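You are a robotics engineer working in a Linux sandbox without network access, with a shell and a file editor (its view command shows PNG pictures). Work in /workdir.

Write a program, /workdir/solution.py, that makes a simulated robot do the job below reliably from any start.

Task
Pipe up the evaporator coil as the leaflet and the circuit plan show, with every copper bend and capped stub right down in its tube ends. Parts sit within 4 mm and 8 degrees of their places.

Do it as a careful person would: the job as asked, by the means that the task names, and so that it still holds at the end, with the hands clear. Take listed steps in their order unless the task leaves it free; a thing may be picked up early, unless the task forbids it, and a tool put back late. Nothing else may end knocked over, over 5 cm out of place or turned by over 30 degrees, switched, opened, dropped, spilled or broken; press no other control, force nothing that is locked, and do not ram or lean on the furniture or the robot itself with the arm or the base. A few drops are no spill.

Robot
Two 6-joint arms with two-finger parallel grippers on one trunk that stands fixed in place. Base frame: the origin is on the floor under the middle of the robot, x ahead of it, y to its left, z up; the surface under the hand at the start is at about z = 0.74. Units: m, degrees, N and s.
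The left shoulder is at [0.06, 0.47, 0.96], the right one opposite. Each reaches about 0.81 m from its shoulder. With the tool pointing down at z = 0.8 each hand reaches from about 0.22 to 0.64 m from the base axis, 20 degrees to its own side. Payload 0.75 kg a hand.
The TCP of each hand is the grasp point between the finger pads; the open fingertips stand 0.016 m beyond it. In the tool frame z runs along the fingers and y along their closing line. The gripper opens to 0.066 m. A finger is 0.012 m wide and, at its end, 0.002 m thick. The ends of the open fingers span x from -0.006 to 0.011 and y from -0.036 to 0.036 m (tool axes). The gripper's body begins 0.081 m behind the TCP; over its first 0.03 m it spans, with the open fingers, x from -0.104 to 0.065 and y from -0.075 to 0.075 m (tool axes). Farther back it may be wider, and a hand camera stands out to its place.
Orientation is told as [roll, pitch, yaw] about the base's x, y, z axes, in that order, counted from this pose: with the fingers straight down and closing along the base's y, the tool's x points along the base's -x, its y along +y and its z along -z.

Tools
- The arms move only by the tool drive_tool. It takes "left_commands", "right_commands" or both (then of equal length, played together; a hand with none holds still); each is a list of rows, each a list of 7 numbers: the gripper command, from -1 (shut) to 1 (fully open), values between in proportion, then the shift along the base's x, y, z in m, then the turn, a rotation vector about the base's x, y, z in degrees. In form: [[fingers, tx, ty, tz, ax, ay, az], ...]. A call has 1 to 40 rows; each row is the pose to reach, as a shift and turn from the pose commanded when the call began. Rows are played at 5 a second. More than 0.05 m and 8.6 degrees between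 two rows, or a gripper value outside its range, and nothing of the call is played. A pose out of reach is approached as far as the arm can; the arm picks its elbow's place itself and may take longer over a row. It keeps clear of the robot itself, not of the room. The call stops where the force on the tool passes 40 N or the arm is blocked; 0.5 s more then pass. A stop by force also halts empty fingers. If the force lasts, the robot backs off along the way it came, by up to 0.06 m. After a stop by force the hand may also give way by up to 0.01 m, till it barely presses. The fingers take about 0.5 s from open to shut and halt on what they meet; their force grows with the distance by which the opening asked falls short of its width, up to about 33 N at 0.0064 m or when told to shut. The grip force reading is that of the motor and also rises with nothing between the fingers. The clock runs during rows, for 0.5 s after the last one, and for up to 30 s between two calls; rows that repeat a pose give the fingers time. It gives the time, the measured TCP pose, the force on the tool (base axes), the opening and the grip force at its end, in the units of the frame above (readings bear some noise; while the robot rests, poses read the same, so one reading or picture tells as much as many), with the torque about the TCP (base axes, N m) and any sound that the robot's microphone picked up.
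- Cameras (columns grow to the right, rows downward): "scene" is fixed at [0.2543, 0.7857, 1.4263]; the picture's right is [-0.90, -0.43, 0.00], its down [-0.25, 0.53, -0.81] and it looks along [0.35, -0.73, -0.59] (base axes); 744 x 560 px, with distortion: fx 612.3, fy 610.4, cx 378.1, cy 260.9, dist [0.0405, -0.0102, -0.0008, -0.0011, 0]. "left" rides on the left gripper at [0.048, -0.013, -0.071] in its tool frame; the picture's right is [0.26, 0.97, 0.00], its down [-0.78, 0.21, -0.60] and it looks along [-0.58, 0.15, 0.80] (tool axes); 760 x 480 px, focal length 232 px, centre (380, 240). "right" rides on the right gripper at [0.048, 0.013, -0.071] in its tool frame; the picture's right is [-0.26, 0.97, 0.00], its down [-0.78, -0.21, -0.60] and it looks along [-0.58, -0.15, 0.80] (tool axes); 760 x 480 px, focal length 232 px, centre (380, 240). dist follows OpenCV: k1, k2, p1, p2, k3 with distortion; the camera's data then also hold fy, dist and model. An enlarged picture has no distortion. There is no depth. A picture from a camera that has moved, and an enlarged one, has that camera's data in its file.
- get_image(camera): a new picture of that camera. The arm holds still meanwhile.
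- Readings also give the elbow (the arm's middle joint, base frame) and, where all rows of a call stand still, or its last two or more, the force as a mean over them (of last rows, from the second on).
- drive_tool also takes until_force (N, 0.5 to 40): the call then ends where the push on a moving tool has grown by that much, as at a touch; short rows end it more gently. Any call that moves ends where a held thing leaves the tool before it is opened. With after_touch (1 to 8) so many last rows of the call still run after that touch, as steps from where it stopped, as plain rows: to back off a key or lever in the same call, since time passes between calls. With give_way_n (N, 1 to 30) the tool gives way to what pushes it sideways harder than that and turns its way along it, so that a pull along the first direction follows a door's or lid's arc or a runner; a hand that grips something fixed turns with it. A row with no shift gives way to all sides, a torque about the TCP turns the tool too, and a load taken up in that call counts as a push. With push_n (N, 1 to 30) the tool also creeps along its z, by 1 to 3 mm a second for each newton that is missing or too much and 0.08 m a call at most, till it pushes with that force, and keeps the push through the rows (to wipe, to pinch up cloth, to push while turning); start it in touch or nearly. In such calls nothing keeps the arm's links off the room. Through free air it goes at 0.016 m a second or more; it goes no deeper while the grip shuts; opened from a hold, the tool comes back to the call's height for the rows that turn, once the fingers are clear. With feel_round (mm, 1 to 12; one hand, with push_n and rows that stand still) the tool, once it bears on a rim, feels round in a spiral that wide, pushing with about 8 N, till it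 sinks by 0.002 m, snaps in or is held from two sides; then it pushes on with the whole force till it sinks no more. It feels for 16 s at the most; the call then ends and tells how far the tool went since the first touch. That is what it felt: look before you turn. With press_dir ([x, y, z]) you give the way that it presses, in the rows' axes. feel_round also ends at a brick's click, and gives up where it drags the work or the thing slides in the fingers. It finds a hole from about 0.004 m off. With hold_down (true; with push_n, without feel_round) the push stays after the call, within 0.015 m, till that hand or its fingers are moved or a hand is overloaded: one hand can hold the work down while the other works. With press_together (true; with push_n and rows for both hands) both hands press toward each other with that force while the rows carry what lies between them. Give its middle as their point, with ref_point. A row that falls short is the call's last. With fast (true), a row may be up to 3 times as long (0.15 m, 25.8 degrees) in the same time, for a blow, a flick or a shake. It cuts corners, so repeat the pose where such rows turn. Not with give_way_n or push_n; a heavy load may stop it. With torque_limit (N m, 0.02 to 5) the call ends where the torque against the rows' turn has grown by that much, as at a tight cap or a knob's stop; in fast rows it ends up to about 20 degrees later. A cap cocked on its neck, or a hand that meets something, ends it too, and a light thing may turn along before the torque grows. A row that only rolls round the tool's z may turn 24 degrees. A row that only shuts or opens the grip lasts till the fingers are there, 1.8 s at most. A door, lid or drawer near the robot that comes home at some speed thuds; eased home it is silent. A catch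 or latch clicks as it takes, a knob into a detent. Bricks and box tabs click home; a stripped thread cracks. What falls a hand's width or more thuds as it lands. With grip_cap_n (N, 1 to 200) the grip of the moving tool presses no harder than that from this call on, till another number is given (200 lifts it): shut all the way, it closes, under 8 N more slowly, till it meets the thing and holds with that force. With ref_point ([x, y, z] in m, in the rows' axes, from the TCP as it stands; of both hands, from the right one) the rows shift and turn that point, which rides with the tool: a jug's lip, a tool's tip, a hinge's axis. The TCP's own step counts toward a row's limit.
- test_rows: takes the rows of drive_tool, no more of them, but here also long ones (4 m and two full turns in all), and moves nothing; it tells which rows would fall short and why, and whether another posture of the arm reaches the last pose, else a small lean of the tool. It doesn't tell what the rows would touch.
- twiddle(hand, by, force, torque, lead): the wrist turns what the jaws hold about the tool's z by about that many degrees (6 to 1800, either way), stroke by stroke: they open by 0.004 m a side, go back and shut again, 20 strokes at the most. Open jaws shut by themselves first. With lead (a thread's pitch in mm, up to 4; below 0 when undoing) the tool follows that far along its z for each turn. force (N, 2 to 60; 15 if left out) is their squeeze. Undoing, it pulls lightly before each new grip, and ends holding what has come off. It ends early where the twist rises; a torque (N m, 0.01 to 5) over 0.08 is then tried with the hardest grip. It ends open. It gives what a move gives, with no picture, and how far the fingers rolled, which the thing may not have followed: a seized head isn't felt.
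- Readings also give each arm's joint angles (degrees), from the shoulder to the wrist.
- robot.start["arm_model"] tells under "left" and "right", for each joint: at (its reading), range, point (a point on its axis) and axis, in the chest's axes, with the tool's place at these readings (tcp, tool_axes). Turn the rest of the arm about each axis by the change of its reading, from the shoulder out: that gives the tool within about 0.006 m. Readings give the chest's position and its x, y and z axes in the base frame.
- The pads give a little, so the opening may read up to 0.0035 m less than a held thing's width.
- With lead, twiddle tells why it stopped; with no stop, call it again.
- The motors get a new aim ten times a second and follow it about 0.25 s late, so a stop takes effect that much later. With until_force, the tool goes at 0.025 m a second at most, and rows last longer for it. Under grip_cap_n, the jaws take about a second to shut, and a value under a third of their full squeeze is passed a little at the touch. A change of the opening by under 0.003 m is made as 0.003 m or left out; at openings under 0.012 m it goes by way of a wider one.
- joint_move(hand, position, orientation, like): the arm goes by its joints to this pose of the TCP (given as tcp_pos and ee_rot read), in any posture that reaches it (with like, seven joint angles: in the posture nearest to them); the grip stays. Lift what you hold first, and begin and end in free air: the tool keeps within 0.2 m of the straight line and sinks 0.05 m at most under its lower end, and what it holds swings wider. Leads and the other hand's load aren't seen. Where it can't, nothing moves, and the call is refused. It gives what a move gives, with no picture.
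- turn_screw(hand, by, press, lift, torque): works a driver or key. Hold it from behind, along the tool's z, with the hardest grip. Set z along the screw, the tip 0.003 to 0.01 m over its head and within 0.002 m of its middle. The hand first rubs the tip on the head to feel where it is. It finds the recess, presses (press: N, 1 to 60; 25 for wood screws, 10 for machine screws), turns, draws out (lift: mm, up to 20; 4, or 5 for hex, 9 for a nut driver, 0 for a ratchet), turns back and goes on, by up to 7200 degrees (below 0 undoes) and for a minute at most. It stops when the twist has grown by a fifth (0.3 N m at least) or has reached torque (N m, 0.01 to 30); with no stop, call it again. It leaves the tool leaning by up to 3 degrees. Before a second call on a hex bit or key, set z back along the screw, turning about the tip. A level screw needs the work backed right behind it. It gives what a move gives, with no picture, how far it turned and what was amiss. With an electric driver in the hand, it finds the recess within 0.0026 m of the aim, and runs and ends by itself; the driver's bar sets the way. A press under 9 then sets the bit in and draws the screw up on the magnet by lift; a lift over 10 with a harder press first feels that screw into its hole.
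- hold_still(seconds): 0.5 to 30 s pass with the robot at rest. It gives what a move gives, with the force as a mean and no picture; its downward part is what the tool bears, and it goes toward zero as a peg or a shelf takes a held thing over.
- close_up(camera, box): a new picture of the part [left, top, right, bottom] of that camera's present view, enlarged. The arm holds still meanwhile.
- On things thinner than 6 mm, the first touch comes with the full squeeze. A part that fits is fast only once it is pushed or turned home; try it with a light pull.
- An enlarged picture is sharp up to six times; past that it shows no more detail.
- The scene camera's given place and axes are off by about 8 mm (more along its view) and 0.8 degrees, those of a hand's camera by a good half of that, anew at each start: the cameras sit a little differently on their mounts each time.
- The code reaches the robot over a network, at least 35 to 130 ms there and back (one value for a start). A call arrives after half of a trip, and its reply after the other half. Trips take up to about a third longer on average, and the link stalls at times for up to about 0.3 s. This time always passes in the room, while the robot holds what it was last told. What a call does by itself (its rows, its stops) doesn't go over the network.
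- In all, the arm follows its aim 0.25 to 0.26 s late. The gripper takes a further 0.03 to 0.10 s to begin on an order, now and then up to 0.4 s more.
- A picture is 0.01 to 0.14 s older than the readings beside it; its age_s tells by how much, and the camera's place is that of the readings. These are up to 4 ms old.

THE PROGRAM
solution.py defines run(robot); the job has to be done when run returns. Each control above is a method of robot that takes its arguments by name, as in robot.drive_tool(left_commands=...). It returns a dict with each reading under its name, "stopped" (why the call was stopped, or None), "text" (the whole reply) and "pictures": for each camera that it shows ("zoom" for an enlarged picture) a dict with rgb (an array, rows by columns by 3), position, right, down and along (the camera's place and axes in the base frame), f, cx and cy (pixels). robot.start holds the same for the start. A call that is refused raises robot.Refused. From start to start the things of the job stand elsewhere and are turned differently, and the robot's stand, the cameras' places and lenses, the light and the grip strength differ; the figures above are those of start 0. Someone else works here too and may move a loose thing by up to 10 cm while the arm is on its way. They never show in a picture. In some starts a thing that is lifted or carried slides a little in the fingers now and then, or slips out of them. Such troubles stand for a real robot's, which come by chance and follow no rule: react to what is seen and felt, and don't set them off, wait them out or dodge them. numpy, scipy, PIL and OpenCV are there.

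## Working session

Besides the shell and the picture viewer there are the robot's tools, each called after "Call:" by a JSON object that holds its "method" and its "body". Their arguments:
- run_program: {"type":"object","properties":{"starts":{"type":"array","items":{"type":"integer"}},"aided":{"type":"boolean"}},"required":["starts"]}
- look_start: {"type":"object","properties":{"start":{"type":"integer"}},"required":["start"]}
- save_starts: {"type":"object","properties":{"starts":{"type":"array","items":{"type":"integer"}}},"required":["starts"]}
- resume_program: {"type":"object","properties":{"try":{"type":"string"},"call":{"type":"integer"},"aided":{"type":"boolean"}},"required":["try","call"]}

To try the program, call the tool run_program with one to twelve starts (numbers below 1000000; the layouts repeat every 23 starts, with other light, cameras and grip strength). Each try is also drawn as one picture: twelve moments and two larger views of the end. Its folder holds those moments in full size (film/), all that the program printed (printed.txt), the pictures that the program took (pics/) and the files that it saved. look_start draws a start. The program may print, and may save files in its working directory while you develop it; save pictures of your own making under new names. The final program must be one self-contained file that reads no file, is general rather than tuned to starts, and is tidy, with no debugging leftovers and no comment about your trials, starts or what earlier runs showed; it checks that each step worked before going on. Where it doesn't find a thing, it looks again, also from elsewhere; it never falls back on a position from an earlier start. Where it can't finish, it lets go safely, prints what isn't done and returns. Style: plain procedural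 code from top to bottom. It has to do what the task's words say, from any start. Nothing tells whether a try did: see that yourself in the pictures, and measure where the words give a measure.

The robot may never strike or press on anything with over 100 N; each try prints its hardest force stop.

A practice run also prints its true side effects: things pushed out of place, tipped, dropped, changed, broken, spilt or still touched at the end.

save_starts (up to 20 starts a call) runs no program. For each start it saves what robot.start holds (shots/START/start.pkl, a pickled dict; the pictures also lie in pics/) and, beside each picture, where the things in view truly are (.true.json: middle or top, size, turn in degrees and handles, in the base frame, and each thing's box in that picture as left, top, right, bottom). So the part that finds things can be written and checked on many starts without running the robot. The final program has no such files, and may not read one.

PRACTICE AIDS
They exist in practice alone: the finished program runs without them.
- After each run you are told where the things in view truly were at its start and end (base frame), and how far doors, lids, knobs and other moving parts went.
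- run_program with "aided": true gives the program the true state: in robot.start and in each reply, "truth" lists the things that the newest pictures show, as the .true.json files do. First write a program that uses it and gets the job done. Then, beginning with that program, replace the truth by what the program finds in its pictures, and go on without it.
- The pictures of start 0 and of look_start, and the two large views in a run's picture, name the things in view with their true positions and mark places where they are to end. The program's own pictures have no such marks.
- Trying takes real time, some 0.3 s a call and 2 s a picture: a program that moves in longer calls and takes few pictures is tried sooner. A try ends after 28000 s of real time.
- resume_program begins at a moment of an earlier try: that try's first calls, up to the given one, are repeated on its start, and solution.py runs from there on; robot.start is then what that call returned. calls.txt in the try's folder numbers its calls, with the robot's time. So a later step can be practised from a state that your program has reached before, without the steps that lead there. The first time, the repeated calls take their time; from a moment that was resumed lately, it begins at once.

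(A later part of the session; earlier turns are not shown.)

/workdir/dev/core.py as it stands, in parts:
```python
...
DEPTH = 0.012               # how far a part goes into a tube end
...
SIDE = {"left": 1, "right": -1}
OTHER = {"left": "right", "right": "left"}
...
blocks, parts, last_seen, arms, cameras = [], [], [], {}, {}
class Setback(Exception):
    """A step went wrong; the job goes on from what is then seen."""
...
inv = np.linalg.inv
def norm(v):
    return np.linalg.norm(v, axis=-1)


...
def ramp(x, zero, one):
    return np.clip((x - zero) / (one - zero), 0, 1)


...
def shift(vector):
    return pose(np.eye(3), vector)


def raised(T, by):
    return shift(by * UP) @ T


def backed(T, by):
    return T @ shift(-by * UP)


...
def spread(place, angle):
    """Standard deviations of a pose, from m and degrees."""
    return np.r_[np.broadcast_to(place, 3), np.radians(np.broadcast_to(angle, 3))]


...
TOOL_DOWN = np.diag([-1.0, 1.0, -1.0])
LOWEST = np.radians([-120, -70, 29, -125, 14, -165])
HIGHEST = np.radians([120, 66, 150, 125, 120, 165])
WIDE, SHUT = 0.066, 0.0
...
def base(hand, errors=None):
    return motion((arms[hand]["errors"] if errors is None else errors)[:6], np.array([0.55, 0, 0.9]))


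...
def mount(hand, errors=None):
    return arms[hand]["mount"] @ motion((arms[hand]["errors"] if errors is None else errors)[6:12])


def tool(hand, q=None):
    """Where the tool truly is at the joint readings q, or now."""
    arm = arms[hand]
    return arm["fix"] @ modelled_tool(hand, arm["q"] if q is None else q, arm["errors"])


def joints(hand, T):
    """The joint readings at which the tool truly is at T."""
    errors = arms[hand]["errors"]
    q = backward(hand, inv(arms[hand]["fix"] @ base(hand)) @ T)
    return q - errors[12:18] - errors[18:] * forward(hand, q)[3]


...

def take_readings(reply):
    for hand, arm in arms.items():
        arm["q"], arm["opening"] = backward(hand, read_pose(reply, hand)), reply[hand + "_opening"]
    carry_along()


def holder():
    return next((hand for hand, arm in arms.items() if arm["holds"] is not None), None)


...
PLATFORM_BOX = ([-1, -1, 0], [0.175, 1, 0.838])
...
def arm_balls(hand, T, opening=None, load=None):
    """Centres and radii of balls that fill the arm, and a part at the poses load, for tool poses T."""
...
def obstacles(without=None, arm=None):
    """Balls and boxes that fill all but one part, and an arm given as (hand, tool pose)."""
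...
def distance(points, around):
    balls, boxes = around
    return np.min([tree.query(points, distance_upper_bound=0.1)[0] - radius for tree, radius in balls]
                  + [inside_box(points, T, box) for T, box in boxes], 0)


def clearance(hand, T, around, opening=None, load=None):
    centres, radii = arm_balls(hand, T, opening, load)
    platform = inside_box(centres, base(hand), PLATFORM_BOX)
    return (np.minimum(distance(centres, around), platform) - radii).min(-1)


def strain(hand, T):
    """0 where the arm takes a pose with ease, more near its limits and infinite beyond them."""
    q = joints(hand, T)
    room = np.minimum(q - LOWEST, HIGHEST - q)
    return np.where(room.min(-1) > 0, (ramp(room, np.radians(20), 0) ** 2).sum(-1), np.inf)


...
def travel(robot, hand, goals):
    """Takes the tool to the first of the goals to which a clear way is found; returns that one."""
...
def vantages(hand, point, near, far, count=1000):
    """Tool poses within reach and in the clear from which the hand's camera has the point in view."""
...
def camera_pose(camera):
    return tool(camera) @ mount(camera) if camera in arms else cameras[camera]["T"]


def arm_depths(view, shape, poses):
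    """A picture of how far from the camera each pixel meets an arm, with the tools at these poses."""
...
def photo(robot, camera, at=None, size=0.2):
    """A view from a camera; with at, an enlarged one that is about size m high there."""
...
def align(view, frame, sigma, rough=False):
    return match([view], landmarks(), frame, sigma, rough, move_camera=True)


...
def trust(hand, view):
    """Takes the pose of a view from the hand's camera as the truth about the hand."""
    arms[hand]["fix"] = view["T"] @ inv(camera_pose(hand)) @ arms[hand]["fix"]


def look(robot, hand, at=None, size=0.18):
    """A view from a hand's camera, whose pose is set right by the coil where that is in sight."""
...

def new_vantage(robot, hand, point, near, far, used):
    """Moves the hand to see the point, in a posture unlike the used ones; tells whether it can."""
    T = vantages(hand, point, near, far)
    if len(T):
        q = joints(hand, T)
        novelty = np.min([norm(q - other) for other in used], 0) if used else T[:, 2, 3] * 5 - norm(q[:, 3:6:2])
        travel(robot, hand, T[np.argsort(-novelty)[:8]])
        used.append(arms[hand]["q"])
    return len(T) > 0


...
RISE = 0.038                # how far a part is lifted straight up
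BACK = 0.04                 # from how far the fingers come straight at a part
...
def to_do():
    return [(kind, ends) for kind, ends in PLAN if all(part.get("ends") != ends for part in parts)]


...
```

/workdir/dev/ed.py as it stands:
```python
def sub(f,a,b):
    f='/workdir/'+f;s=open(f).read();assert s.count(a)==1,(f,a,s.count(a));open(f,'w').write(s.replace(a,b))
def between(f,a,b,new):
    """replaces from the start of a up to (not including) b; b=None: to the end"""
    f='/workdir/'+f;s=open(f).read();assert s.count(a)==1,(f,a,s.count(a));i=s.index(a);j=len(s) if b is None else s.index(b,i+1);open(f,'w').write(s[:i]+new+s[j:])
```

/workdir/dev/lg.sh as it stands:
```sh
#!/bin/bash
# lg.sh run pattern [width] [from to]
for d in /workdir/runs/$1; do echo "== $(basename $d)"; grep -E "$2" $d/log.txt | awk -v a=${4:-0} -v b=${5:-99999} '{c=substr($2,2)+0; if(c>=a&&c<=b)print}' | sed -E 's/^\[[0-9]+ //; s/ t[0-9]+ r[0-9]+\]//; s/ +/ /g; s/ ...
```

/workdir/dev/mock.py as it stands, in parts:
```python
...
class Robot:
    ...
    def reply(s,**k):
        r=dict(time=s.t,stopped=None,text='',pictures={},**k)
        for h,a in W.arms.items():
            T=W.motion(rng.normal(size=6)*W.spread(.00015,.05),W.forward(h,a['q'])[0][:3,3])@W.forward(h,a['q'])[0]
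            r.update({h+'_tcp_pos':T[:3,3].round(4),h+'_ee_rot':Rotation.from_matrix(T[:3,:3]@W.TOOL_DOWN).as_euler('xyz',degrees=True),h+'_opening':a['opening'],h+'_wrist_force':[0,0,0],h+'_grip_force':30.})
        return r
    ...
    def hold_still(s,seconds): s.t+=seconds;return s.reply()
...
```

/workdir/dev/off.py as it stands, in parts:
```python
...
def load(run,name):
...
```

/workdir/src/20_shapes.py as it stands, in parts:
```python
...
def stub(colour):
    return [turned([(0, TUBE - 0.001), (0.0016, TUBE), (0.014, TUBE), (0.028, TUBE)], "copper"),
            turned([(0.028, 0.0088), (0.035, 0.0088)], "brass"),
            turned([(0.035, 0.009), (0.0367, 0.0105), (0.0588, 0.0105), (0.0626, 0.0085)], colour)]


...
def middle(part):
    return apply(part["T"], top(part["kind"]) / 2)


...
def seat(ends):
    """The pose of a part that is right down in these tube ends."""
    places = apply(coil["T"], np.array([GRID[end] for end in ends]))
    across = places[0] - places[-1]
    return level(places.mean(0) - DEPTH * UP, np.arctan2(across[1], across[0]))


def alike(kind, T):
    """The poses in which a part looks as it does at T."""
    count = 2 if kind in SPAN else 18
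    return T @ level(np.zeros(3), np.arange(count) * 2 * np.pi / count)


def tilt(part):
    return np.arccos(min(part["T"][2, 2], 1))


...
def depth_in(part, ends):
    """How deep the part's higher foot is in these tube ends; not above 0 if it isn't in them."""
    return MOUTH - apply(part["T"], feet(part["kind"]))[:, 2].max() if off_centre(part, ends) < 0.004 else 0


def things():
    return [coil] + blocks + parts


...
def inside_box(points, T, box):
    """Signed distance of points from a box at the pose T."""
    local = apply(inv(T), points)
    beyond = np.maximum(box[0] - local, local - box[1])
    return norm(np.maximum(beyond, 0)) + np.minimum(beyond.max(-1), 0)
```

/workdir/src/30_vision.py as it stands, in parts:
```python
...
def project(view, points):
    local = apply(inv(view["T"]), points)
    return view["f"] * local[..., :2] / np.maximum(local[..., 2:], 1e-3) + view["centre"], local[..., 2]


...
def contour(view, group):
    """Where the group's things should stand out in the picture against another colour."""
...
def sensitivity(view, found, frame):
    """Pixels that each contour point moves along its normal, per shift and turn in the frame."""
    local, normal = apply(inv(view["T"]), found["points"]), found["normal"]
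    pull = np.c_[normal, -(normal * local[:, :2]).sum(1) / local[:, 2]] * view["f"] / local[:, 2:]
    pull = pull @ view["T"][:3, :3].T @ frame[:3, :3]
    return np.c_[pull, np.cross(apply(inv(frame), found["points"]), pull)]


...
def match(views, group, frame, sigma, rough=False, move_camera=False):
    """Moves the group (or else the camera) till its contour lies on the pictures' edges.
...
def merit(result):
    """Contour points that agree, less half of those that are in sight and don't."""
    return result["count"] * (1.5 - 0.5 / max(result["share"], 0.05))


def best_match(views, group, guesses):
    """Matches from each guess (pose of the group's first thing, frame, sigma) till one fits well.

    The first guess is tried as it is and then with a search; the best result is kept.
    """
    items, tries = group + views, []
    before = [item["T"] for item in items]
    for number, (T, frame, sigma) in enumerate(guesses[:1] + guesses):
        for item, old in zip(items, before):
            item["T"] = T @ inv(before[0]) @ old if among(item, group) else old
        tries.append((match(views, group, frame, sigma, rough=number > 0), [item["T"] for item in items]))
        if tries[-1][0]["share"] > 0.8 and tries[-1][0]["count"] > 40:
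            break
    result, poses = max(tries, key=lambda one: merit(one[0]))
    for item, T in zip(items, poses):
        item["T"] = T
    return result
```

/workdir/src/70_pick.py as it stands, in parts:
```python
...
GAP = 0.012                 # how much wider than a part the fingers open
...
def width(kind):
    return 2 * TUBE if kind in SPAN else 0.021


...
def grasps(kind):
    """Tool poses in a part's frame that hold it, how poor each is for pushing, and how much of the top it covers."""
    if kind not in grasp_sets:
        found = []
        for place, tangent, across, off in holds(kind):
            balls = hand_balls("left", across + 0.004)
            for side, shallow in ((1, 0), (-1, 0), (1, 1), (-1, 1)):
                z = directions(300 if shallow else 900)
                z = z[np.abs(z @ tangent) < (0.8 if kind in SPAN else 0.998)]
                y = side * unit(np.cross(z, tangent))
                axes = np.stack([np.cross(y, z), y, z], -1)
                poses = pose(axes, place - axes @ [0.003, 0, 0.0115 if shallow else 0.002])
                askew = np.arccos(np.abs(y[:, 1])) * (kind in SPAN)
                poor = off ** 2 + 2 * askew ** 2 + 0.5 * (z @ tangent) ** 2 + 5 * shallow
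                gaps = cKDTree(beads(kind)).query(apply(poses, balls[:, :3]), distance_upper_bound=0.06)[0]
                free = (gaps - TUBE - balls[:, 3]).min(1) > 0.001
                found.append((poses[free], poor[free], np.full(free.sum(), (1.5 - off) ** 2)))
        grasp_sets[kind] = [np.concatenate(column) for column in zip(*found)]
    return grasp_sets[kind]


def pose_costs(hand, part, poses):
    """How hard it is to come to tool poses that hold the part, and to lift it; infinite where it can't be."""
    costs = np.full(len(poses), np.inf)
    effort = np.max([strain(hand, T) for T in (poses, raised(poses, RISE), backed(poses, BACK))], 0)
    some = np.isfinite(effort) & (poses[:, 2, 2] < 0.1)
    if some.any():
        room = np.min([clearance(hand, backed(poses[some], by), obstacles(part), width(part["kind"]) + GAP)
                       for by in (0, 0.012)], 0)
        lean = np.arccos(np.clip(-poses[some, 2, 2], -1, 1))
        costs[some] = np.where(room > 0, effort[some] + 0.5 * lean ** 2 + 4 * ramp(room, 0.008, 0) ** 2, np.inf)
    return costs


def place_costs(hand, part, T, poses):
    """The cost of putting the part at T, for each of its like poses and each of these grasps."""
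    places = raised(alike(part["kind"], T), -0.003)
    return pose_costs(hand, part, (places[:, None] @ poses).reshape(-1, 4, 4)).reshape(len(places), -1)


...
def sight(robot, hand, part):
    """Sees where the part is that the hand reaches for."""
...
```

```bash
cd /workdir && cp -r src bak/src1 && dev/lg.sh "012_start0" "STOP" 900 205 212; python3 - <<'E'
import pickle
S=pickle.load(open('/workdir/shots/0/start.pkl','rb'))
m=S['arm_model']['left']
print([ (j['range']) for j in m['joints']] if 'joints' in m else m)
E
dev/lg.sh "012_start*" "PICK|HANDOVER" 120 | awk '{print}' | cut -c1-110 | head -90
```

```text
== 012_start0
c209 drive_tool STOP time: 455.2 | left_tcp_pos: [0.5014 0.0741 0.9085] | left_ee_rot: [-5.6 9.0 85.9] | left_wrist_force: [-1.2 -0.2 -2.0] | left_torque: [0.08 -0.19 0.15] | left_opening: 0.0095 | left_grip_force: 32.6 | left_joint angles: [40.6 46.6 0.0 46.8 3.9 76.7 126.3] | left_elbow: [0.2571 0.3021 1.1229] | right_tcp_pos: [0.3454 -0.4685 1.0949] | right_ee_rot: [-0.2 -25.2 0.3] | right_wrist_force: [-1.4 0.4 -1
c211 drive_tool STOP time: 459.1 | left_tcp_pos: [0.5028 0.0739 0.9102] | left_ee_rot: [-4.8 8.8 85.2] | left_wrist_force: [-9.0 7.5 -5.4] | left_torque: [-0.14 -0.21 -0.02] | left_opening: 0.0095 | left_grip_force: 33.0 | left_joint angles: [40.3 47.9 0.0 43.9 4.5 79.1 125.3] | left_elbow: [0.26 0.3 1.1169] | right_tcp_pos: [0.3453 -0.4685 1.0949] | right_ee_rot: [-0.2 -25.2 0.3] | right_wrist_force: [-0.6 0.5 -2.1] | 
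{'at': [50.17, 8.01, 0.0, 74.73, -0.04, 98.53, 50.06], 'range': [[-175.0, 175.0], [-104.0, 70.0], [0.0, 0.0], [2.0, 178.0], [-175.0, 175.0], [-105.0, 126.0], [-175.0, 175.0]], 'point': [[0.06, 0.47, -0.048], [0.06, 0.47, 0.0], [0.06, 0.47, 0.0], [0.1245, 0.3926, 0.2888], [0.2516, 0.2403, 0.3141], [0.3151, 0.1641, 0.3267], [0.3137, 0.1659, 0.222]], 'axis': [[0.0, 0.0, -1.0], [0.768, 0.6405, 0.0], [0.0, 0.0, 0.0], [0.768, 0.6405, 0.0], [-0.6353, 0.7618, -0.1264], [0.7679, 0.6405, 0.0007], [0.0136, -0.0174, 0.9998]], 'slides': [False, False, False, False, False, False, False], 'tcp': [0.3125, 0.1676, 0.127], 'tool_axes': [[-0.9999, 0.001, 0.0129], [0.0013, 0.9998, 0.0174], [-0.0128, 0.0174, -0.9998]]}
== 012_start0
c52 PICK short [490 279 746] [(0 1) (0 2)] 0.9 left [13 0 49] [-0.64 -0.18 -0.75] [-0.07 0.98 -0.18]
c68 HANDOVER left 6.3 [13 -1 44] [-0.67 -0.09 -0.73] [-0.06 1 -0.07] -> [-24 0 34] [0.74 -0.4 -0.55] [0.42 0.9
c93 HANDOVER right 1.3 [-23 -0 35] [0.82 -0.25 -0.51] [0.25 0.97 -0.08] -> [17 0 47] [-0.64 -0.18 -0.75] [0.13
c135 PICK short [473 -347 748] [(0 5) (0 6)] 0.5 right [8 -0 52] [-0.48 0.17 -0.86] [-0.07 -0.98 -0.16]
c172 PICK short [539 284 747] [(2 1) (2 2)] 0.1 left [3 0 52] [-0.2 -0.12 -0.97] [-0 0.99 -0.12]
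c240 PICK short [589 291 746] [(0 4) (1 4)] 2.7 left [13 -0 48] [-0.8 0.27 -0.54] [0.12 0.95 0.29]
c286 PICK short [639 296 747] [(0 3) (1 3)] 2.0 left [2 2 54] [0.44 -0.47 -0.76] [-0 0.85 -0.53]
c324 PICK short [689 303 746] [(0 0) (1 0)] 1.0 left [13 1 49] [-0.44 -0.29 -0.85] [-0.11 0.96 -0.27]
c379 PICK short [524 -349 746] [(1 5) (2 5)] 0.1 right [3 0 52] [-0.2 -0.12 -0.97] [-0 0.99 -0.12]
c420 PICK short [573 -348 746] [(1 7) (2 7)] 0.0 right [3 0 53] [0 0 -1] [0 1 0]
c463 PICK long [623 -348 746] [(1 2) (2 3)] 0.6 right [-12 0 62] [0.6 -0.02 -0.8] [0.01 1 -0.02]
c500 PICK long [673 -346 746] [(1 6) (0 7)] 0.3 right [-3 1 63] [-0.03 -0.25 -0.97] [0 -0.97 0.25]
c544 PICK blue [345 -176 740] [(1 1)] 1.6 left [0 -1 54] [0.35 -0.58 -0.73] [0.86 0.51 -0]
c595 PICK blue [494 -442 740] [(2 6)] 0.5 right [2 -2 52] [-0.05 0.05 -1] [0.68 0.74 -0]
c659 PICK blue [513 -144 854] [(2 6)] 0.5 right [-3 -0 52] [-0.13 -0.02 -0.99] [0.17 -0.98 -0]
c684 PICK red [333 137 740] [(2 4)] 0.8 left [-1 -1 53] [-0.56 -0.3 -0.78] [0.47 -0.88 -0]
c725 PICK red [371 361 740] [(2 0)] 0.5 left [2 -2 52] [-0.05 0.05 -1] [0.68 0.74 -0]
== 012_start1
c55 PICK short [548 240 746] [(0 1) (0 2)] 2.3 left [21 1 43] [-0.73 -0.36 -0.58] [-0.26 0.93 -0.26]
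c71 HANDOVER left 4.5 [20 1 41] [-0.75 -0.29 -0.59] [-0.21 0.96 -0.2] -> [-24 0 34] [0.74 -0.4 -0.55] [0.42 0.
c116 PICK short [486 -415 749] [(0 5) (0 6)] 0.6 right [8 -1 52] [-0.37 0.31 -0.88] [-0.12 -0.95 -0.28]
c159 PICK short [598 244 746] [(2 1) (2 2)] 0.6 left [13 0 49] [-0.53 -0.2 -0.82] [-0.08 0.98 -0.19]
c199 HANDOVER left 1.9 [16 0 47] [-0.56 -0.3 -0.78] [0.21 -0.95 0.21] -> [-24 -0 40] [0.41 0.11 -0.91] [0.11 -
c199 PICK short [648 248 746] [(0 4) (1 4)] 9.9 left [16 0 47] [-0.56 -0.3 -0.78] [0.21 -0.95 0.21]
c211 HANDOVER left 1.3 [15 0 48] [-0.56 -0.3 -0.77] [0.22 -0.95 0.21] -> [-24 -1 40] [0.47 0.2 -0.86] [0.19 -0
c260 HANDOVER left 2.2 [24 1 40] [-0.45 -0.39 -0.8] [-0.35 0.9 -0.24] -> [-17 -0 47] [0.69 0.16 -0.71] [-0.12 
c260 PICK short [698 251 746] [(0 3) (1 3)] 10.2 left [24 1 40] [-0.45 -0.39 -0.8] [-0.35 0.9 -0.24]
c271 HANDOVER left 1.3 [23 1 40] [-0.46 -0.39 -0.8] [-0.36 0.9 -0.23] -> [-16 -0 47] [0.59 0.19 -0.78] [-0.14 
c313 PICK short [748 255 746] [(0 0) (1 0)] 6.3 left [7 1 51] [0.07 -0.88 -0.48] [0.35 -0.43 0.83]
c331 HANDOVER left 16.8 [6 1 47] [0.01 -0.9 -0.43] [0.34 -0.4 0.85] -> [-27 -0 16] [1 0.06 -0.04] [-0.06 1 0] 
c349 HANDOVER right 0.6 [-26 -1 16] [1 0.06 -0.05] [-0.06 1 -0.01] -> [13 -0 49] [-0.48 0.17 -0.86] [0.07 0.98
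c398 PICK short [535 -429 747] [(1 5) (2 5)] 0.1 right [-3 0 54] [-0.2 -0.12 -0.97] [0 -0.99 0.12]
c439 PICK short [582 -444 747] [(1 7) (2 7)] 0.0 right [-3 -0 53] [-0.05 0.05 -1] [-0 -1 -0.05]
c478 PICK long [629 -458 747] [(1 2) (2 3)] 0.5 right [-12 0 62] [0.52 -0.09 -0.85] [0.03 1 -0.08]
c514 PICK long [678 -472 747] [(1 6) (0 7)] 0.4 right [3 1 63] [0.07 -0.31 -0.95] [-0 0.95 -0.31]
c531 HANDOVER right 16.9 [0 0 63] [0.13 -0.16 -0.98] [0 0.99 -0.16] -> [-37 0 16] [0.99 -0.16 -0.01] [0.16 0.9
c550 HANDOVER left 0.4 [-37 -1 18] [0.99 -0.16 -0.01] [0.16 0.99 -0.01] -> [3 0 63] [-0.19 -0.23 -0.96] [-0 0.
c594 PICK blue [358 -189 740] [(1 1)] 2.4 right [-0 0 54] [0.81 -0.31 -0.5] [0.35 0.94 -0]
c726 PICK blue [322 -18 740] [(1 1)] 0.8 left [-1 -1 53] [-0.3 -0.54 -0.79] [0.87 -0.49 -0]
c770 PICK blue [414 -390 740] [(2 6)] 0.5 right [2 -2 52] [-0.05 0.05 -1] [0.68 0.74 -0]
c819 PICK red [321 79 740] [(2 4)] 0.6 right [1 2 53] [0.16 0.28 -0.95] [-0.87 0.5 -0]
c863 PICK red [379 332 740] [(2 0)] 0.6 left [1 2 53] [0.16 0.28 -0.95] [-0.87 0.5 -0]
== 012_start5
c53 PICK short [479 425 751] [(0 1) (0 2)] 0.0 left [-3 -0 53] [0.07 0.09 -0.99] [-0 -1 -0.09]
c92 PICK short [506 -218 748] [(0 5) (0 6)] 2.9 right [-13 0 48] [0.74 -0.48 -0.47] [-0.21 -0.83 0.52]
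c133 PICK short [523 449 747] [(2 1) (2 2)] 0.0 left [3 0 53] [0 0 -1] [0 1 0]
c170 PICK short [568 471 748] [(0 4) (1 4)] 0.3 left [13 -0 49] [-0.46 0.06 -0.89] [0.02 1 0.05]
c215 PICK short [613 494 748] [(0 3) (1 3)] 0.1 left [3 -0 52] [-0.27 0.01 -0.96] [0 1 0.01]
c259 PICK short [657 517 747] [(0 0) (1 0)] 0.2 left [3 0 53] [-0.03 -0.25 -0.97] [-0 0.97 -0.25]
c297 PICK short [555 -207 746] [(1 5) (2 5)] 1.9 right [-9 -0 53] [0.77 0.12 -0.63] [-0.05 0.99 0.12]
c339 PICK short [606 -199 746] [(1 7) (2 7)] 1.0 right [7 1 52] [-0.21 -0.46 -0.86] [0.18 -0.89 0.43]
c374 HANDOVER right 1.4 [-28 1 50] [0.56 -0.53 -0.64] [-0.38 -0.85 0.38] -> [17 -1 60] [-0.14 0.2 -0.97] [0.08
c374 PICK long [655 -192 746] [(1 2) (2 3)] 9.4 right [-28 1 50] [0.56 -0.53 -0.64] [-0.38 -0.85 0.38]
c385 HANDOVER right 0.4 [-28 1 50] [0.56 -0.53 -0.63] [-0.38 -0.84 0.38] -> [17 -0 60] [-0.04 0.16 -0.99] [0.0
c433 PICK long [706 -182 745] [(1 6) (0 7)] 3.4 right [-16 2 60] [-0.02 -0.69 -0.72] [-0.28 -0.69 0.67]
c450 HANDOVER right 1.2 [-19 2 58] [0.08 -0.56 -0.83] [-0.31 -0.8 0.51] -> [24 -1 54] [-0.7 0.27 -0.66] [-0.19
c502 HANDOVER right 17.9 [1 -0 54] [0.54 -0.44 -0.72] [0.63 0.78 -0] -> [0 3 17] [-0.02 -0.77 0.64] [1 -0.03 -
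c502 PICK blue [427 -220 740] [(1 1)] 8.5 right [-1 3 52] [-0.04 0.16 -0.99] [-0.97 -0.26 0]
c514 HANDOVER right inf -> at
c514 PICK blue [426 -221 741] [(1 1)] 8.5 right [-1 3 52] [-0.04 0.16 -0.99] [-0.97 -0.26 0]
c526 HANDOVER right 20.2 [-3 1 41] [0.3 -0.14 -0.94] [-0.42 -0.91 0] -> [0 -10 10] [-0.02 0.73 0.69] [-1 -0.03
c526 PICK blue [426 -221 740] [(1 1)] 8.5 right [-1 3 52] [-0.04 0.16 -0.99] [-0.97 -0.26 0]
c538 HANDOVER right 18.0 [-0 0 54] [-0.43 0.7 -0.57] [-0.85 -0.52 0] -> [-2 -1 13] [0.81 0.58 -0.05] [0.59 -0.
c538 PICK blue [426 -220 741] [(1 1)] 8.5 right [-1 3 52] [-0.04 0.16 -0.99] [-0.97 -0.26 0]
c549 HANDOVER right inf -> at
c549 PICK blue [426 -221 741] [(1 1)] 8.5 right [-1 3 52] [-0.04 0.16 -0.99] [-0.97 -0.26 0]
c560 HANDOVER right inf -> at
c560 PICK blue [426 -221 742] [(1 1)] 8.5 right [-1 3 52] [-0.04 0.16 -0.99] [-0.97 -0.26 0]
c572 HANDOVER right inf -> at
c572 PICK blue [426 -221 741] [(1 1)] 8.5 right [-1 3 52] [-0.04 0.16 -0.99] [-0.97 -0.26 0]
c584 HANDOVER right inf -> at
c584 PICK blue [426 -221 741] [(1 1)] 8.5 right [-1 3 52] [-0.04 0.16 -0.99] [-0.97 -0.26 0]
c594 HANDOVER right inf -> at
c594 PICK blue [426 -221 740] [(1 1)] 8.5 right [2 -1 52] [0.13 -0.08 -0.99] [0.54 0.84 -0]
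c616 PICK blue [320 1 740] [(1 1)] 0.5 left [0 -3 52] [0.01 -0.09 -1] [1 0.09 -0]
c658 PICK blue [553 -347 740] [(2 6)] 0.7 right [1 -1 53] [0.24 -0.46 -0.86] [0.88 0.47 -0]
c702 PICK red [345 295 740] [(2 4)] 0.5 left [-1 -2 52] [-0.08 -0.16 -0.98] [0.89 -0.46 -0]
c739 PICK red [311 363 740] [(2 0)] 0.5 left [3 -1 51] [-0.18 0.08 -0.98] [0.38 0.92 -0]
== 012_start9
c54 PICK short [558 219 748] [(0 1) (0 2)] 4.0 left [20 1 43] [-0.62 -0.5 -0.61] [0.42 -0.86 0.28]
c98 PICK short [475 -433 749] [(0 5) (0 6)] 0.2 right [3 -0 53] [-0.14 0.2 -0.97] [0 0.98 0.2]
c141 PICK short [610 223 747] [(2 1) (2 2)] 0.6 left [13 1 49] [-0.44 -0.29 -0.85] [-0.11 0.96 -0.27]
c176 HANDOVER left 2.0 [24 1 40] [-0.45 -0.39 -0.8] [-0.35 0.9 -0.24] -> [-16 -0 47] [0.59 0.19 -0.78] [-0.14 
c176 PICK short [660 229 746] [(0 4) (1 4)] 10.0 left [24 1 40] [-0.45 -0.39 -0.8] [-0.35 0.9 -0.24]
c186 HANDOVER left 1.3 [23 1 40] [-0.46 -0.38 -0.8] [-0.36 0.91 -0.23] -> [-20 -0 43] [0.65 0.07 -0.76] [-0.06
c235 HANDOVER left 2.7 [24 2 40] [-0.3 -0.54 -0.79] [-0.51 0.79 -0.34] -> [-21 -1 44] [0.47 0.2 -0.86] [0.15 -
c235 PICK short [709 233 746] [(0 3) (1 3)] 10.7 left [24 2 40] [-0.3 -0.54 -0.79] [-0.51 0.79 -0.34]
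c246 HANDOVER left 1.4 [23 1 42] [-0.31 -0.54 -0.78] [-0.52 0.79 -0.34] -> [-24 -0 40] [0.55 0.1 -0.83] [0.09 
c291 PICK short [760 238 746] [(0 0) (1 0)] inf None
```

```bash
cd /workdir && cat > /tmp/t.py <<'E'
import sys;sys.path.insert(0,'/workdir/dev')
from off import *
for run,c in (('012_start1',531),('012_start1',331),('012_start1',71),('012_start0',68),('012_start5',450)):
    views,s=load(run,'%04d'%c);p=s['group'][0];h=holder();ends=to_do()[0][1]
    P=raised(alike(p['kind'],seat(ends)),-.003)@inv(p['grip'])
    print(run,c,h)
    for T in P:
        print('  ',[np.degrees(joints(h,X)).round().astype(int).tolist() for X in (T,raised(T,RISE),backed(T,BACK))],clearance(h,T,obstacles(p),.0244).round(4))
E
python3 /tmp/t.py
```

```text
012_start1 531 right
   [[19, 43, 53, 16, 66, -119], [19, 43, 47, 15, 73, -117], [18, 39, 53, 16, 71, -119]] 0.0178
   [[25, 66, 11, -7, 116, 67], [25, 63, 11, -7, 119, 66], [26, 63, 11, -7, 119, 67]] 0.0176
012_start1 331 left
   [[-19, 63, 36, -63, 66, 157], [-19, 61, 33, -61, 68, 152], [-16, 57, 44, -64, 67, 160]] 0.0167
   [[-44, 76, 11, 52, 131, -46], [-44, 73, 11, 54, 133, -43], [-46, 75, 11, 52, 134, -46]] -0.0079
012_start1 71 left
   [[-28, 59, 41, -48, 41, -103], [-28, 57, 38, -43, 44, -108], [-26, 50, 55, -53, 39, -96]] 0.0194
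   [[-43, 76, 11, 28, 142, 52], [-43, 73, 11, 29, 144, 54], [-44, 74, 11, 28, 143, 52]] 0.0131
012_start0 68 left
   [[-27, 53, 46, -37, 55, -103], [-27, 52, 41, -35, 60, -107], [-25, 46, 53, -38, 56, -101]] 0.0268
   [[-43, 73, 11, 28, 129, 59], [-43, 70, 11, 29, 132, 61], [-44, 71, 11, 28, 131, 59]] 0.0268
012_start5 450 right
   [[36, 53, 43, 15, 46, 81], [36, 52, 38, 13, 52, 83], [35, 44, 55, 17, 43, 79]] 0.0089
   [[43, 72, 11, -9, 142, -89], [43, 69, 11, -10, 145, -89], [43, 70, 11, -9, 144, -89]] 0.0008
```

```bash
cd /workdir && sed -i "s/    P=raised/    [trust(v['camera'],v) for v in views];g=p['grip'];p['grip']=inv(tool(h))@p['T'];print(difference(p['grip'],g)*MM)\n    P=raised/" /tmp/t.py && python3 /tmp/t.py | grep -v " 11, .* 11, .* 11, .*xxx"; dev/lg.sh "012_start1" "MEAS|SIGHT|fingers|move" 170 514 532
```

```text
[  0.51 -10.75   0.36   9.38   3.44  -0.77]
012_start1 531 right
   [[19, 57, 26, 14, 90, -115], [19, 61, 11, 15, 100, -113], [18, 61, 11, 15, 100, -114]] 0.0171
   [[26, 65, 11, -7, 107, 68], [26, 62, 11, -7, 110, 67], [27, 62, 11, -7, 110, 68]] 0.0171
[ 0.71  2.5  -2.65  2.1   3.72 -0.81]
012_start1 331 left
   [[-18, 67, 31, -66, 70, 158], [-18, 65, 28, -65, 72, 153], [-15, 61, 40, -67, 72, 162]] 0.0146
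   [[-45, 77, 11, 56, 130, -43], [-45, 74, 11, 58, 132, -40], [-46, 76, 11, 56, 132, -43]] -0.0113
[ 0.31 -2.92  1.1   4.42 -0.25  0.26]
012_start1 71 left
   [[-27, 64, 31, -46, 49, -106], [-27, 63, 26, -43, 54, -112], [-25, 53, 48, -51, 47, -99]] 0.0195
   [[-44, 76, 11, 31, 139, 54], [-44, 73, 11, 33, 141, 56], [-45, 74, 11, 32, 141, 54]] 0.0072
[ 1.92 -4.76 -1.62  5.51 -1.78  3.54]
012_start0 68 left
   [[-25, 59, 36, -39, 64, -106], [-25, 59, 29, -38, 70, -111], [-23, 52, 43, -40, 66, -104]] 0.0246
   [[-44, 73, 11, 33, 126, 57], [-44, 70, 11, 34, 128, 59], [-46, 71, 11, 33, 128, 57]] 0.0246
[ -1.69   9.8    6.06 -10.39  -2.75  -1.77]
012_start5 450 right
   [[34, 68, 11, 15, 73, 85], [34, 65, 11, 15, 77, 86], [33, 58, 24, 16, 71, 84]] 0.0137
   [[44, 71, 11, -13, 134, -89], [44, 68, 11, -14, 136, -89], [45, 69, 11, -13, 136, -89]] 0.0059
== 012_start1
c514 MEAS 124 1.00 off 0.3 z -0.3 tilt 0.6 grip [-9.1 0.6 59.3] TRUE d [4 -6 1] tilt 1 foot 0.855
c519 SIGHT 88 0.97 [676.8 -472.9 745.9] tilt 0.7 TRUE d [6 -4 2] tilt 0 foot 0.748
c520 move right err [-0.2 -0.1 0.3 -0 -0.3 -0.1] F [-15.9 -0.9 1.4] open 0.0248
c521 SIGHT 87 0.97 [677.3 -472.9 746.1] tilt 0.3 TRUE d [6 -4 2] tilt 0 foot 0.748
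c522 move right err [0 -0.4 0.9 -0.1 -0 -0.1] F [-15.7 -0.3 2.2] open 0.0248
c523 SIGHT 83 0.94 [676.9 -472.9 746] tilt 0.4 TRUE d [6 -4 2] tilt 0 foot 0.748
c524 fingers right 0.0 F [-9.4 -0.4 1.7] open 0.011 33.0
c525 move right err [-0.4 0.6 -2.5 -0.1 0.2 -0.3] F [1.3 -0.8 -5.8] open 0.0097
c531 MEAS 149 0.86 off 11.3 z 39.6 tilt 10.1 grip [0.2 0.4 62.8] TRUE d [4 -6 2] tilt 9 foot 0.893
c531 SETBACK in install the part has slid too far in the fingers
```

```bash
cd /workdir && python3 - <<'E'
import sys;sys.path.insert(0,'dev')
from ed import *
S,V,A,P,L,F,K,R=['src/%s.py'%n for n in('20_shapes','30_vision','40_arm','50_plan','60_look','65_find','70_pick','90_run')]
sub(S,'[(0.035, 0.009), (0.0367, 0.0105), (0.0588, 0.0105), (0.0626, 0.0085)]','[(0.0353, 0.009), (0.0367, 0.0105), (0.0595, 0.0105), (0.0625, 0.0088)]')
sub(S,'''def things():''','''def is_in(part, ends):
    return depth_in(part, ends) > 0 and tilt(part) < np.radians(8 + 1000 * depth_in(part, ends))


def is_down(part, ends, slack=1):
    return depth_in(part, ends) > DEPTH - 0.0015 * slack and tilt(part) < np.radians(3.5) * slack


def things():''')
sub(V,'''        tries.append((match(views, group, frame, sigma, rough=number > 0), [item["T"] for item in items]))
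        if tries[-1][0]["share"] > 0.8 and tries[-1][0]["count"] > 40:
            break
    result, poses = max(tries, key=lambda one: merit(one[0]))
''','''        result = match(views, group, frame, sigma, rough=number > 0)
        tries.append((merit(result) - 2 * number, result, [item["T"] for item in items]))
        if result["share"] > 0.8 and result["count"] > 40:
            break
    _, result, poses = max(tries, key=lambda one: one[0])
''')
sub(A,'''LOWEST = np.radians([-120, -70, 29, -125, 14, -165])
HIGHEST = np.radians([120, 66, 150, 125, 120, 165])''','''LOWEST = np.radians([-120, -70, 24, -125, 10, -168])
HIGHEST = np.radians([120, 68.5, 150, 125, 122, 168])''')
sub(A,'''        take_readings(reply)
        arm["command"] = commands[first:first + 22][-1]
        if reply["stopped"]:
''','''        take_readings(robot.hold_still(seconds=1) if reply["stopped"] else reply)
        arm["command"] = commands[first:first + 22][-1]
        if reply["stopped"]:
''')
sub(P,'''def clearance(hand, T, around, opening=None, load=None):
    centres, radii = arm_balls(hand, T, opening, load)
    platform = inside_box(centres, base(hand), PLATFORM_BOX)
    return (np.minimum(distance(centres, around), platform) - radii).min(-1)
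''','''def clearance(hand, T, around, opening=None, load=None, sway=0):
    """The least room round the arm at tool poses T, should the hand also turn by the angle sway."""
    centres, radii = arm_balls(hand, T, opening, load)
    room = np.minimum(distance(centres, around), inside_box(centres, base(hand), PLATFORM_BOX)) - radii
    return (room - sway * np.clip(norm(centres - T[..., None, :3, 3]) - 0.02, 0, 0.15)).min(-1)
''')
sub(P,'''    return np.where(room.min(-1) > 0, (ramp(room, np.radians(20), 0) ** 2).sum(-1), np.inf)''',
'''    effort = ramp(room, np.radians([20, 20, 45, 20, 24, 23]), 0) ** 2 @ [1, 1.5, 3, 1, 1.5, 1.5]
    return np.where(room.min(-1) > 0, effort, np.inf)''')
between(L,'def new_vantage','def new_vantage' if 0 else None,'''def overview(robot, at, size=0.18):
    """An enlarged view from the scene camera, set right by the coil where that is in sight."""
    view = photo(robot, "scene", at, size)
    result = align(view, shift(at), spread(0.001, 0.05))
    return dict(view, doubt=0.0004) if result["count"] > 50 and result["share"] > 0.5 else dict(view, T=camera_pose("scene"))


def new_vantage(robot, hand, point, near, far, used):
    """Moves the hand to see the point, in a posture unlike the used ones; tells whether it can."""
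    T = vantages(hand, point, near, far)
    if len(T):
        q = joints(hand, T)
        novelty = np.min([norm(q - other) for other in used], 0) if used else T[:, 2, 3] * 5 - norm(q[:, 3:6:2])
        travel(robot, hand, T[np.argsort(-novelty)[:8]])
        used.append(arms[hand]["q"])
    return len(T) > 0


def insight(camera, poses, part):
    """What a camera would tell of the part's pose, with the tools at these poses."""
    view = dict(T=poses[camera] @ mount(camera) if camera in arms else camera_pose(camera), f=1, centre=0)
    pixel, depth = project(view, middle(part))
    view.update(f=2500 * depth, centre=150 - 2500 * depth * pixel)
    view["arms"] = arm_depths(view, (300, 300), poses)
    rows = sensitivity(view, contour(view, [part]), part["T"])
    return rows.T @ rows


def watch(robot, hand, part, T):
    """Takes the hand to where its camera will best see the part, once the other hand has brought that to T."""
    now, part["T"] = part["T"], T
    poses = {OTHER[hand]: T @ inv(now) @ tool(OTHER[hand])}
    known = np.diag(spread(0.003, 5) ** -2) + 0.1 * insight(OTHER[hand], poses, part)
    places = vantages(hand, middle(part), 0.17, 0.55, 3000)
    places, blur = places[norm(places[:, :3, 3] - tool(hand)[:3, 3]) > 0.06][:80], []
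    for place in places:
        seen = [insight(camera, {**poses, hand: place}, part) for camera in (hand, "scene")]
        blur.append(np.diag(inv(known + seen[0] + 0.4 * seen[1]))[:5] @ [1, 1, 1, 0.002, 0.002]
                    * (0.3 + norm(place[:3, 3] - T[:3, 3])))
    part["T"] = now
    travel(robot, hand, places[np.argsort(blur)[:8]])


def measure(robot, part, home=None):
    """Finds the pose of a part with all three cameras. It is in a hand, at home, or in between."""
    hand, guesses = holder(), []
    views = {camera: look(robot, camera, None if camera == hand else middle(part)) for camera in SIDE}
    if home is not None:
        guesses.append((home, home, spread([0.001, 0.001, 0.005], [4, 4, 1.5])))
    if hand:
        guesses.insert(0, (part["T"], tool(hand), spread([0.003, 0.002, 0.003], [3, 4, 3])))
        guesses.append((part["T"], tool(hand), spread([0.01, 0.003, 0.01], [10, 15, 10])))
    before = part["T"]
    result = best_match([*views.values(), overview(robot, middle(part))], [part], guesses)
    if result["count"] < 30 or result["share"] < 0.5:
        part["T"] = before
        raise Setback("the part can't be made out")
    for camera, view in views.items():
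        trust(camera, view)
    if hand:
        part["grip"] = inv(tool(hand)) @ part["T"]

''')
sub(K,'poor = off ** 2 + 2 * askew ** 2','poor = off ** 2 + 3 * askew ** 2')
between(K,'def pose_costs','def place_costs','''def pose_costs(hand, part, poses):
    """How hard it is to come to tool poses that hold the part, and to lift it; infinite where it can't be."""
    costs = np.full(len(poses), np.inf)
    effort = np.max([strain(hand, T) for T in (poses, raised(poses, RISE), backed(poses, BACK / 2))], 0)
    some = np.isfinite(effort) & (poses[:, 2, 2] < 0.1)
    if some.any():
        around, opening = obstacles(part), width(part["kind"]) + GAP
        room, swaying = (clearance(hand, backed(poses[some], by), around, opening, sway=sway)
                         for by, sway in ((0, 0), (0.008, 0.1)))
        lean = np.arccos(np.clip(-poses[some, 2, 2], -1, 1))
        tight = 16 * ramp(np.minimum(room, swaying), 0.008, -0.008) ** 2
        costs[some] = np.where(room > 0, effort[some] + 0.5 * lean ** 2 + tight, np.inf)
    return costs


''')
E
grep -n "depth_in" src/70_pick.py src/90_run.py
```

```text
src/70_pick.py:144:    return sorted(loose, key=lambda part: (depth_in(part, ends) <= 0, part["T"][2, 3] < MOUTH - 0.03, bool(part.get("block")),
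src/70_pick.py:218:            if depth_in(part, ends) <= 0:
src/70_pick.py:268:        if depth_in(part, ends) > 0 or reachable(part, seat(ends)) is not None:
src/70_pick.py:294:    if depth_in(part, ends) <= 0:
src/70_pick.py:306:    return depth_in(part, ends) > DEPTH - 0.0015 * slack and tilt(part) < np.radians(3.5) * slack
src/70_pick.py:320:        if depth_in(part, ends) <= 0:
src/90_run.py:6:    if depth_in(part, ends) > 0:
```

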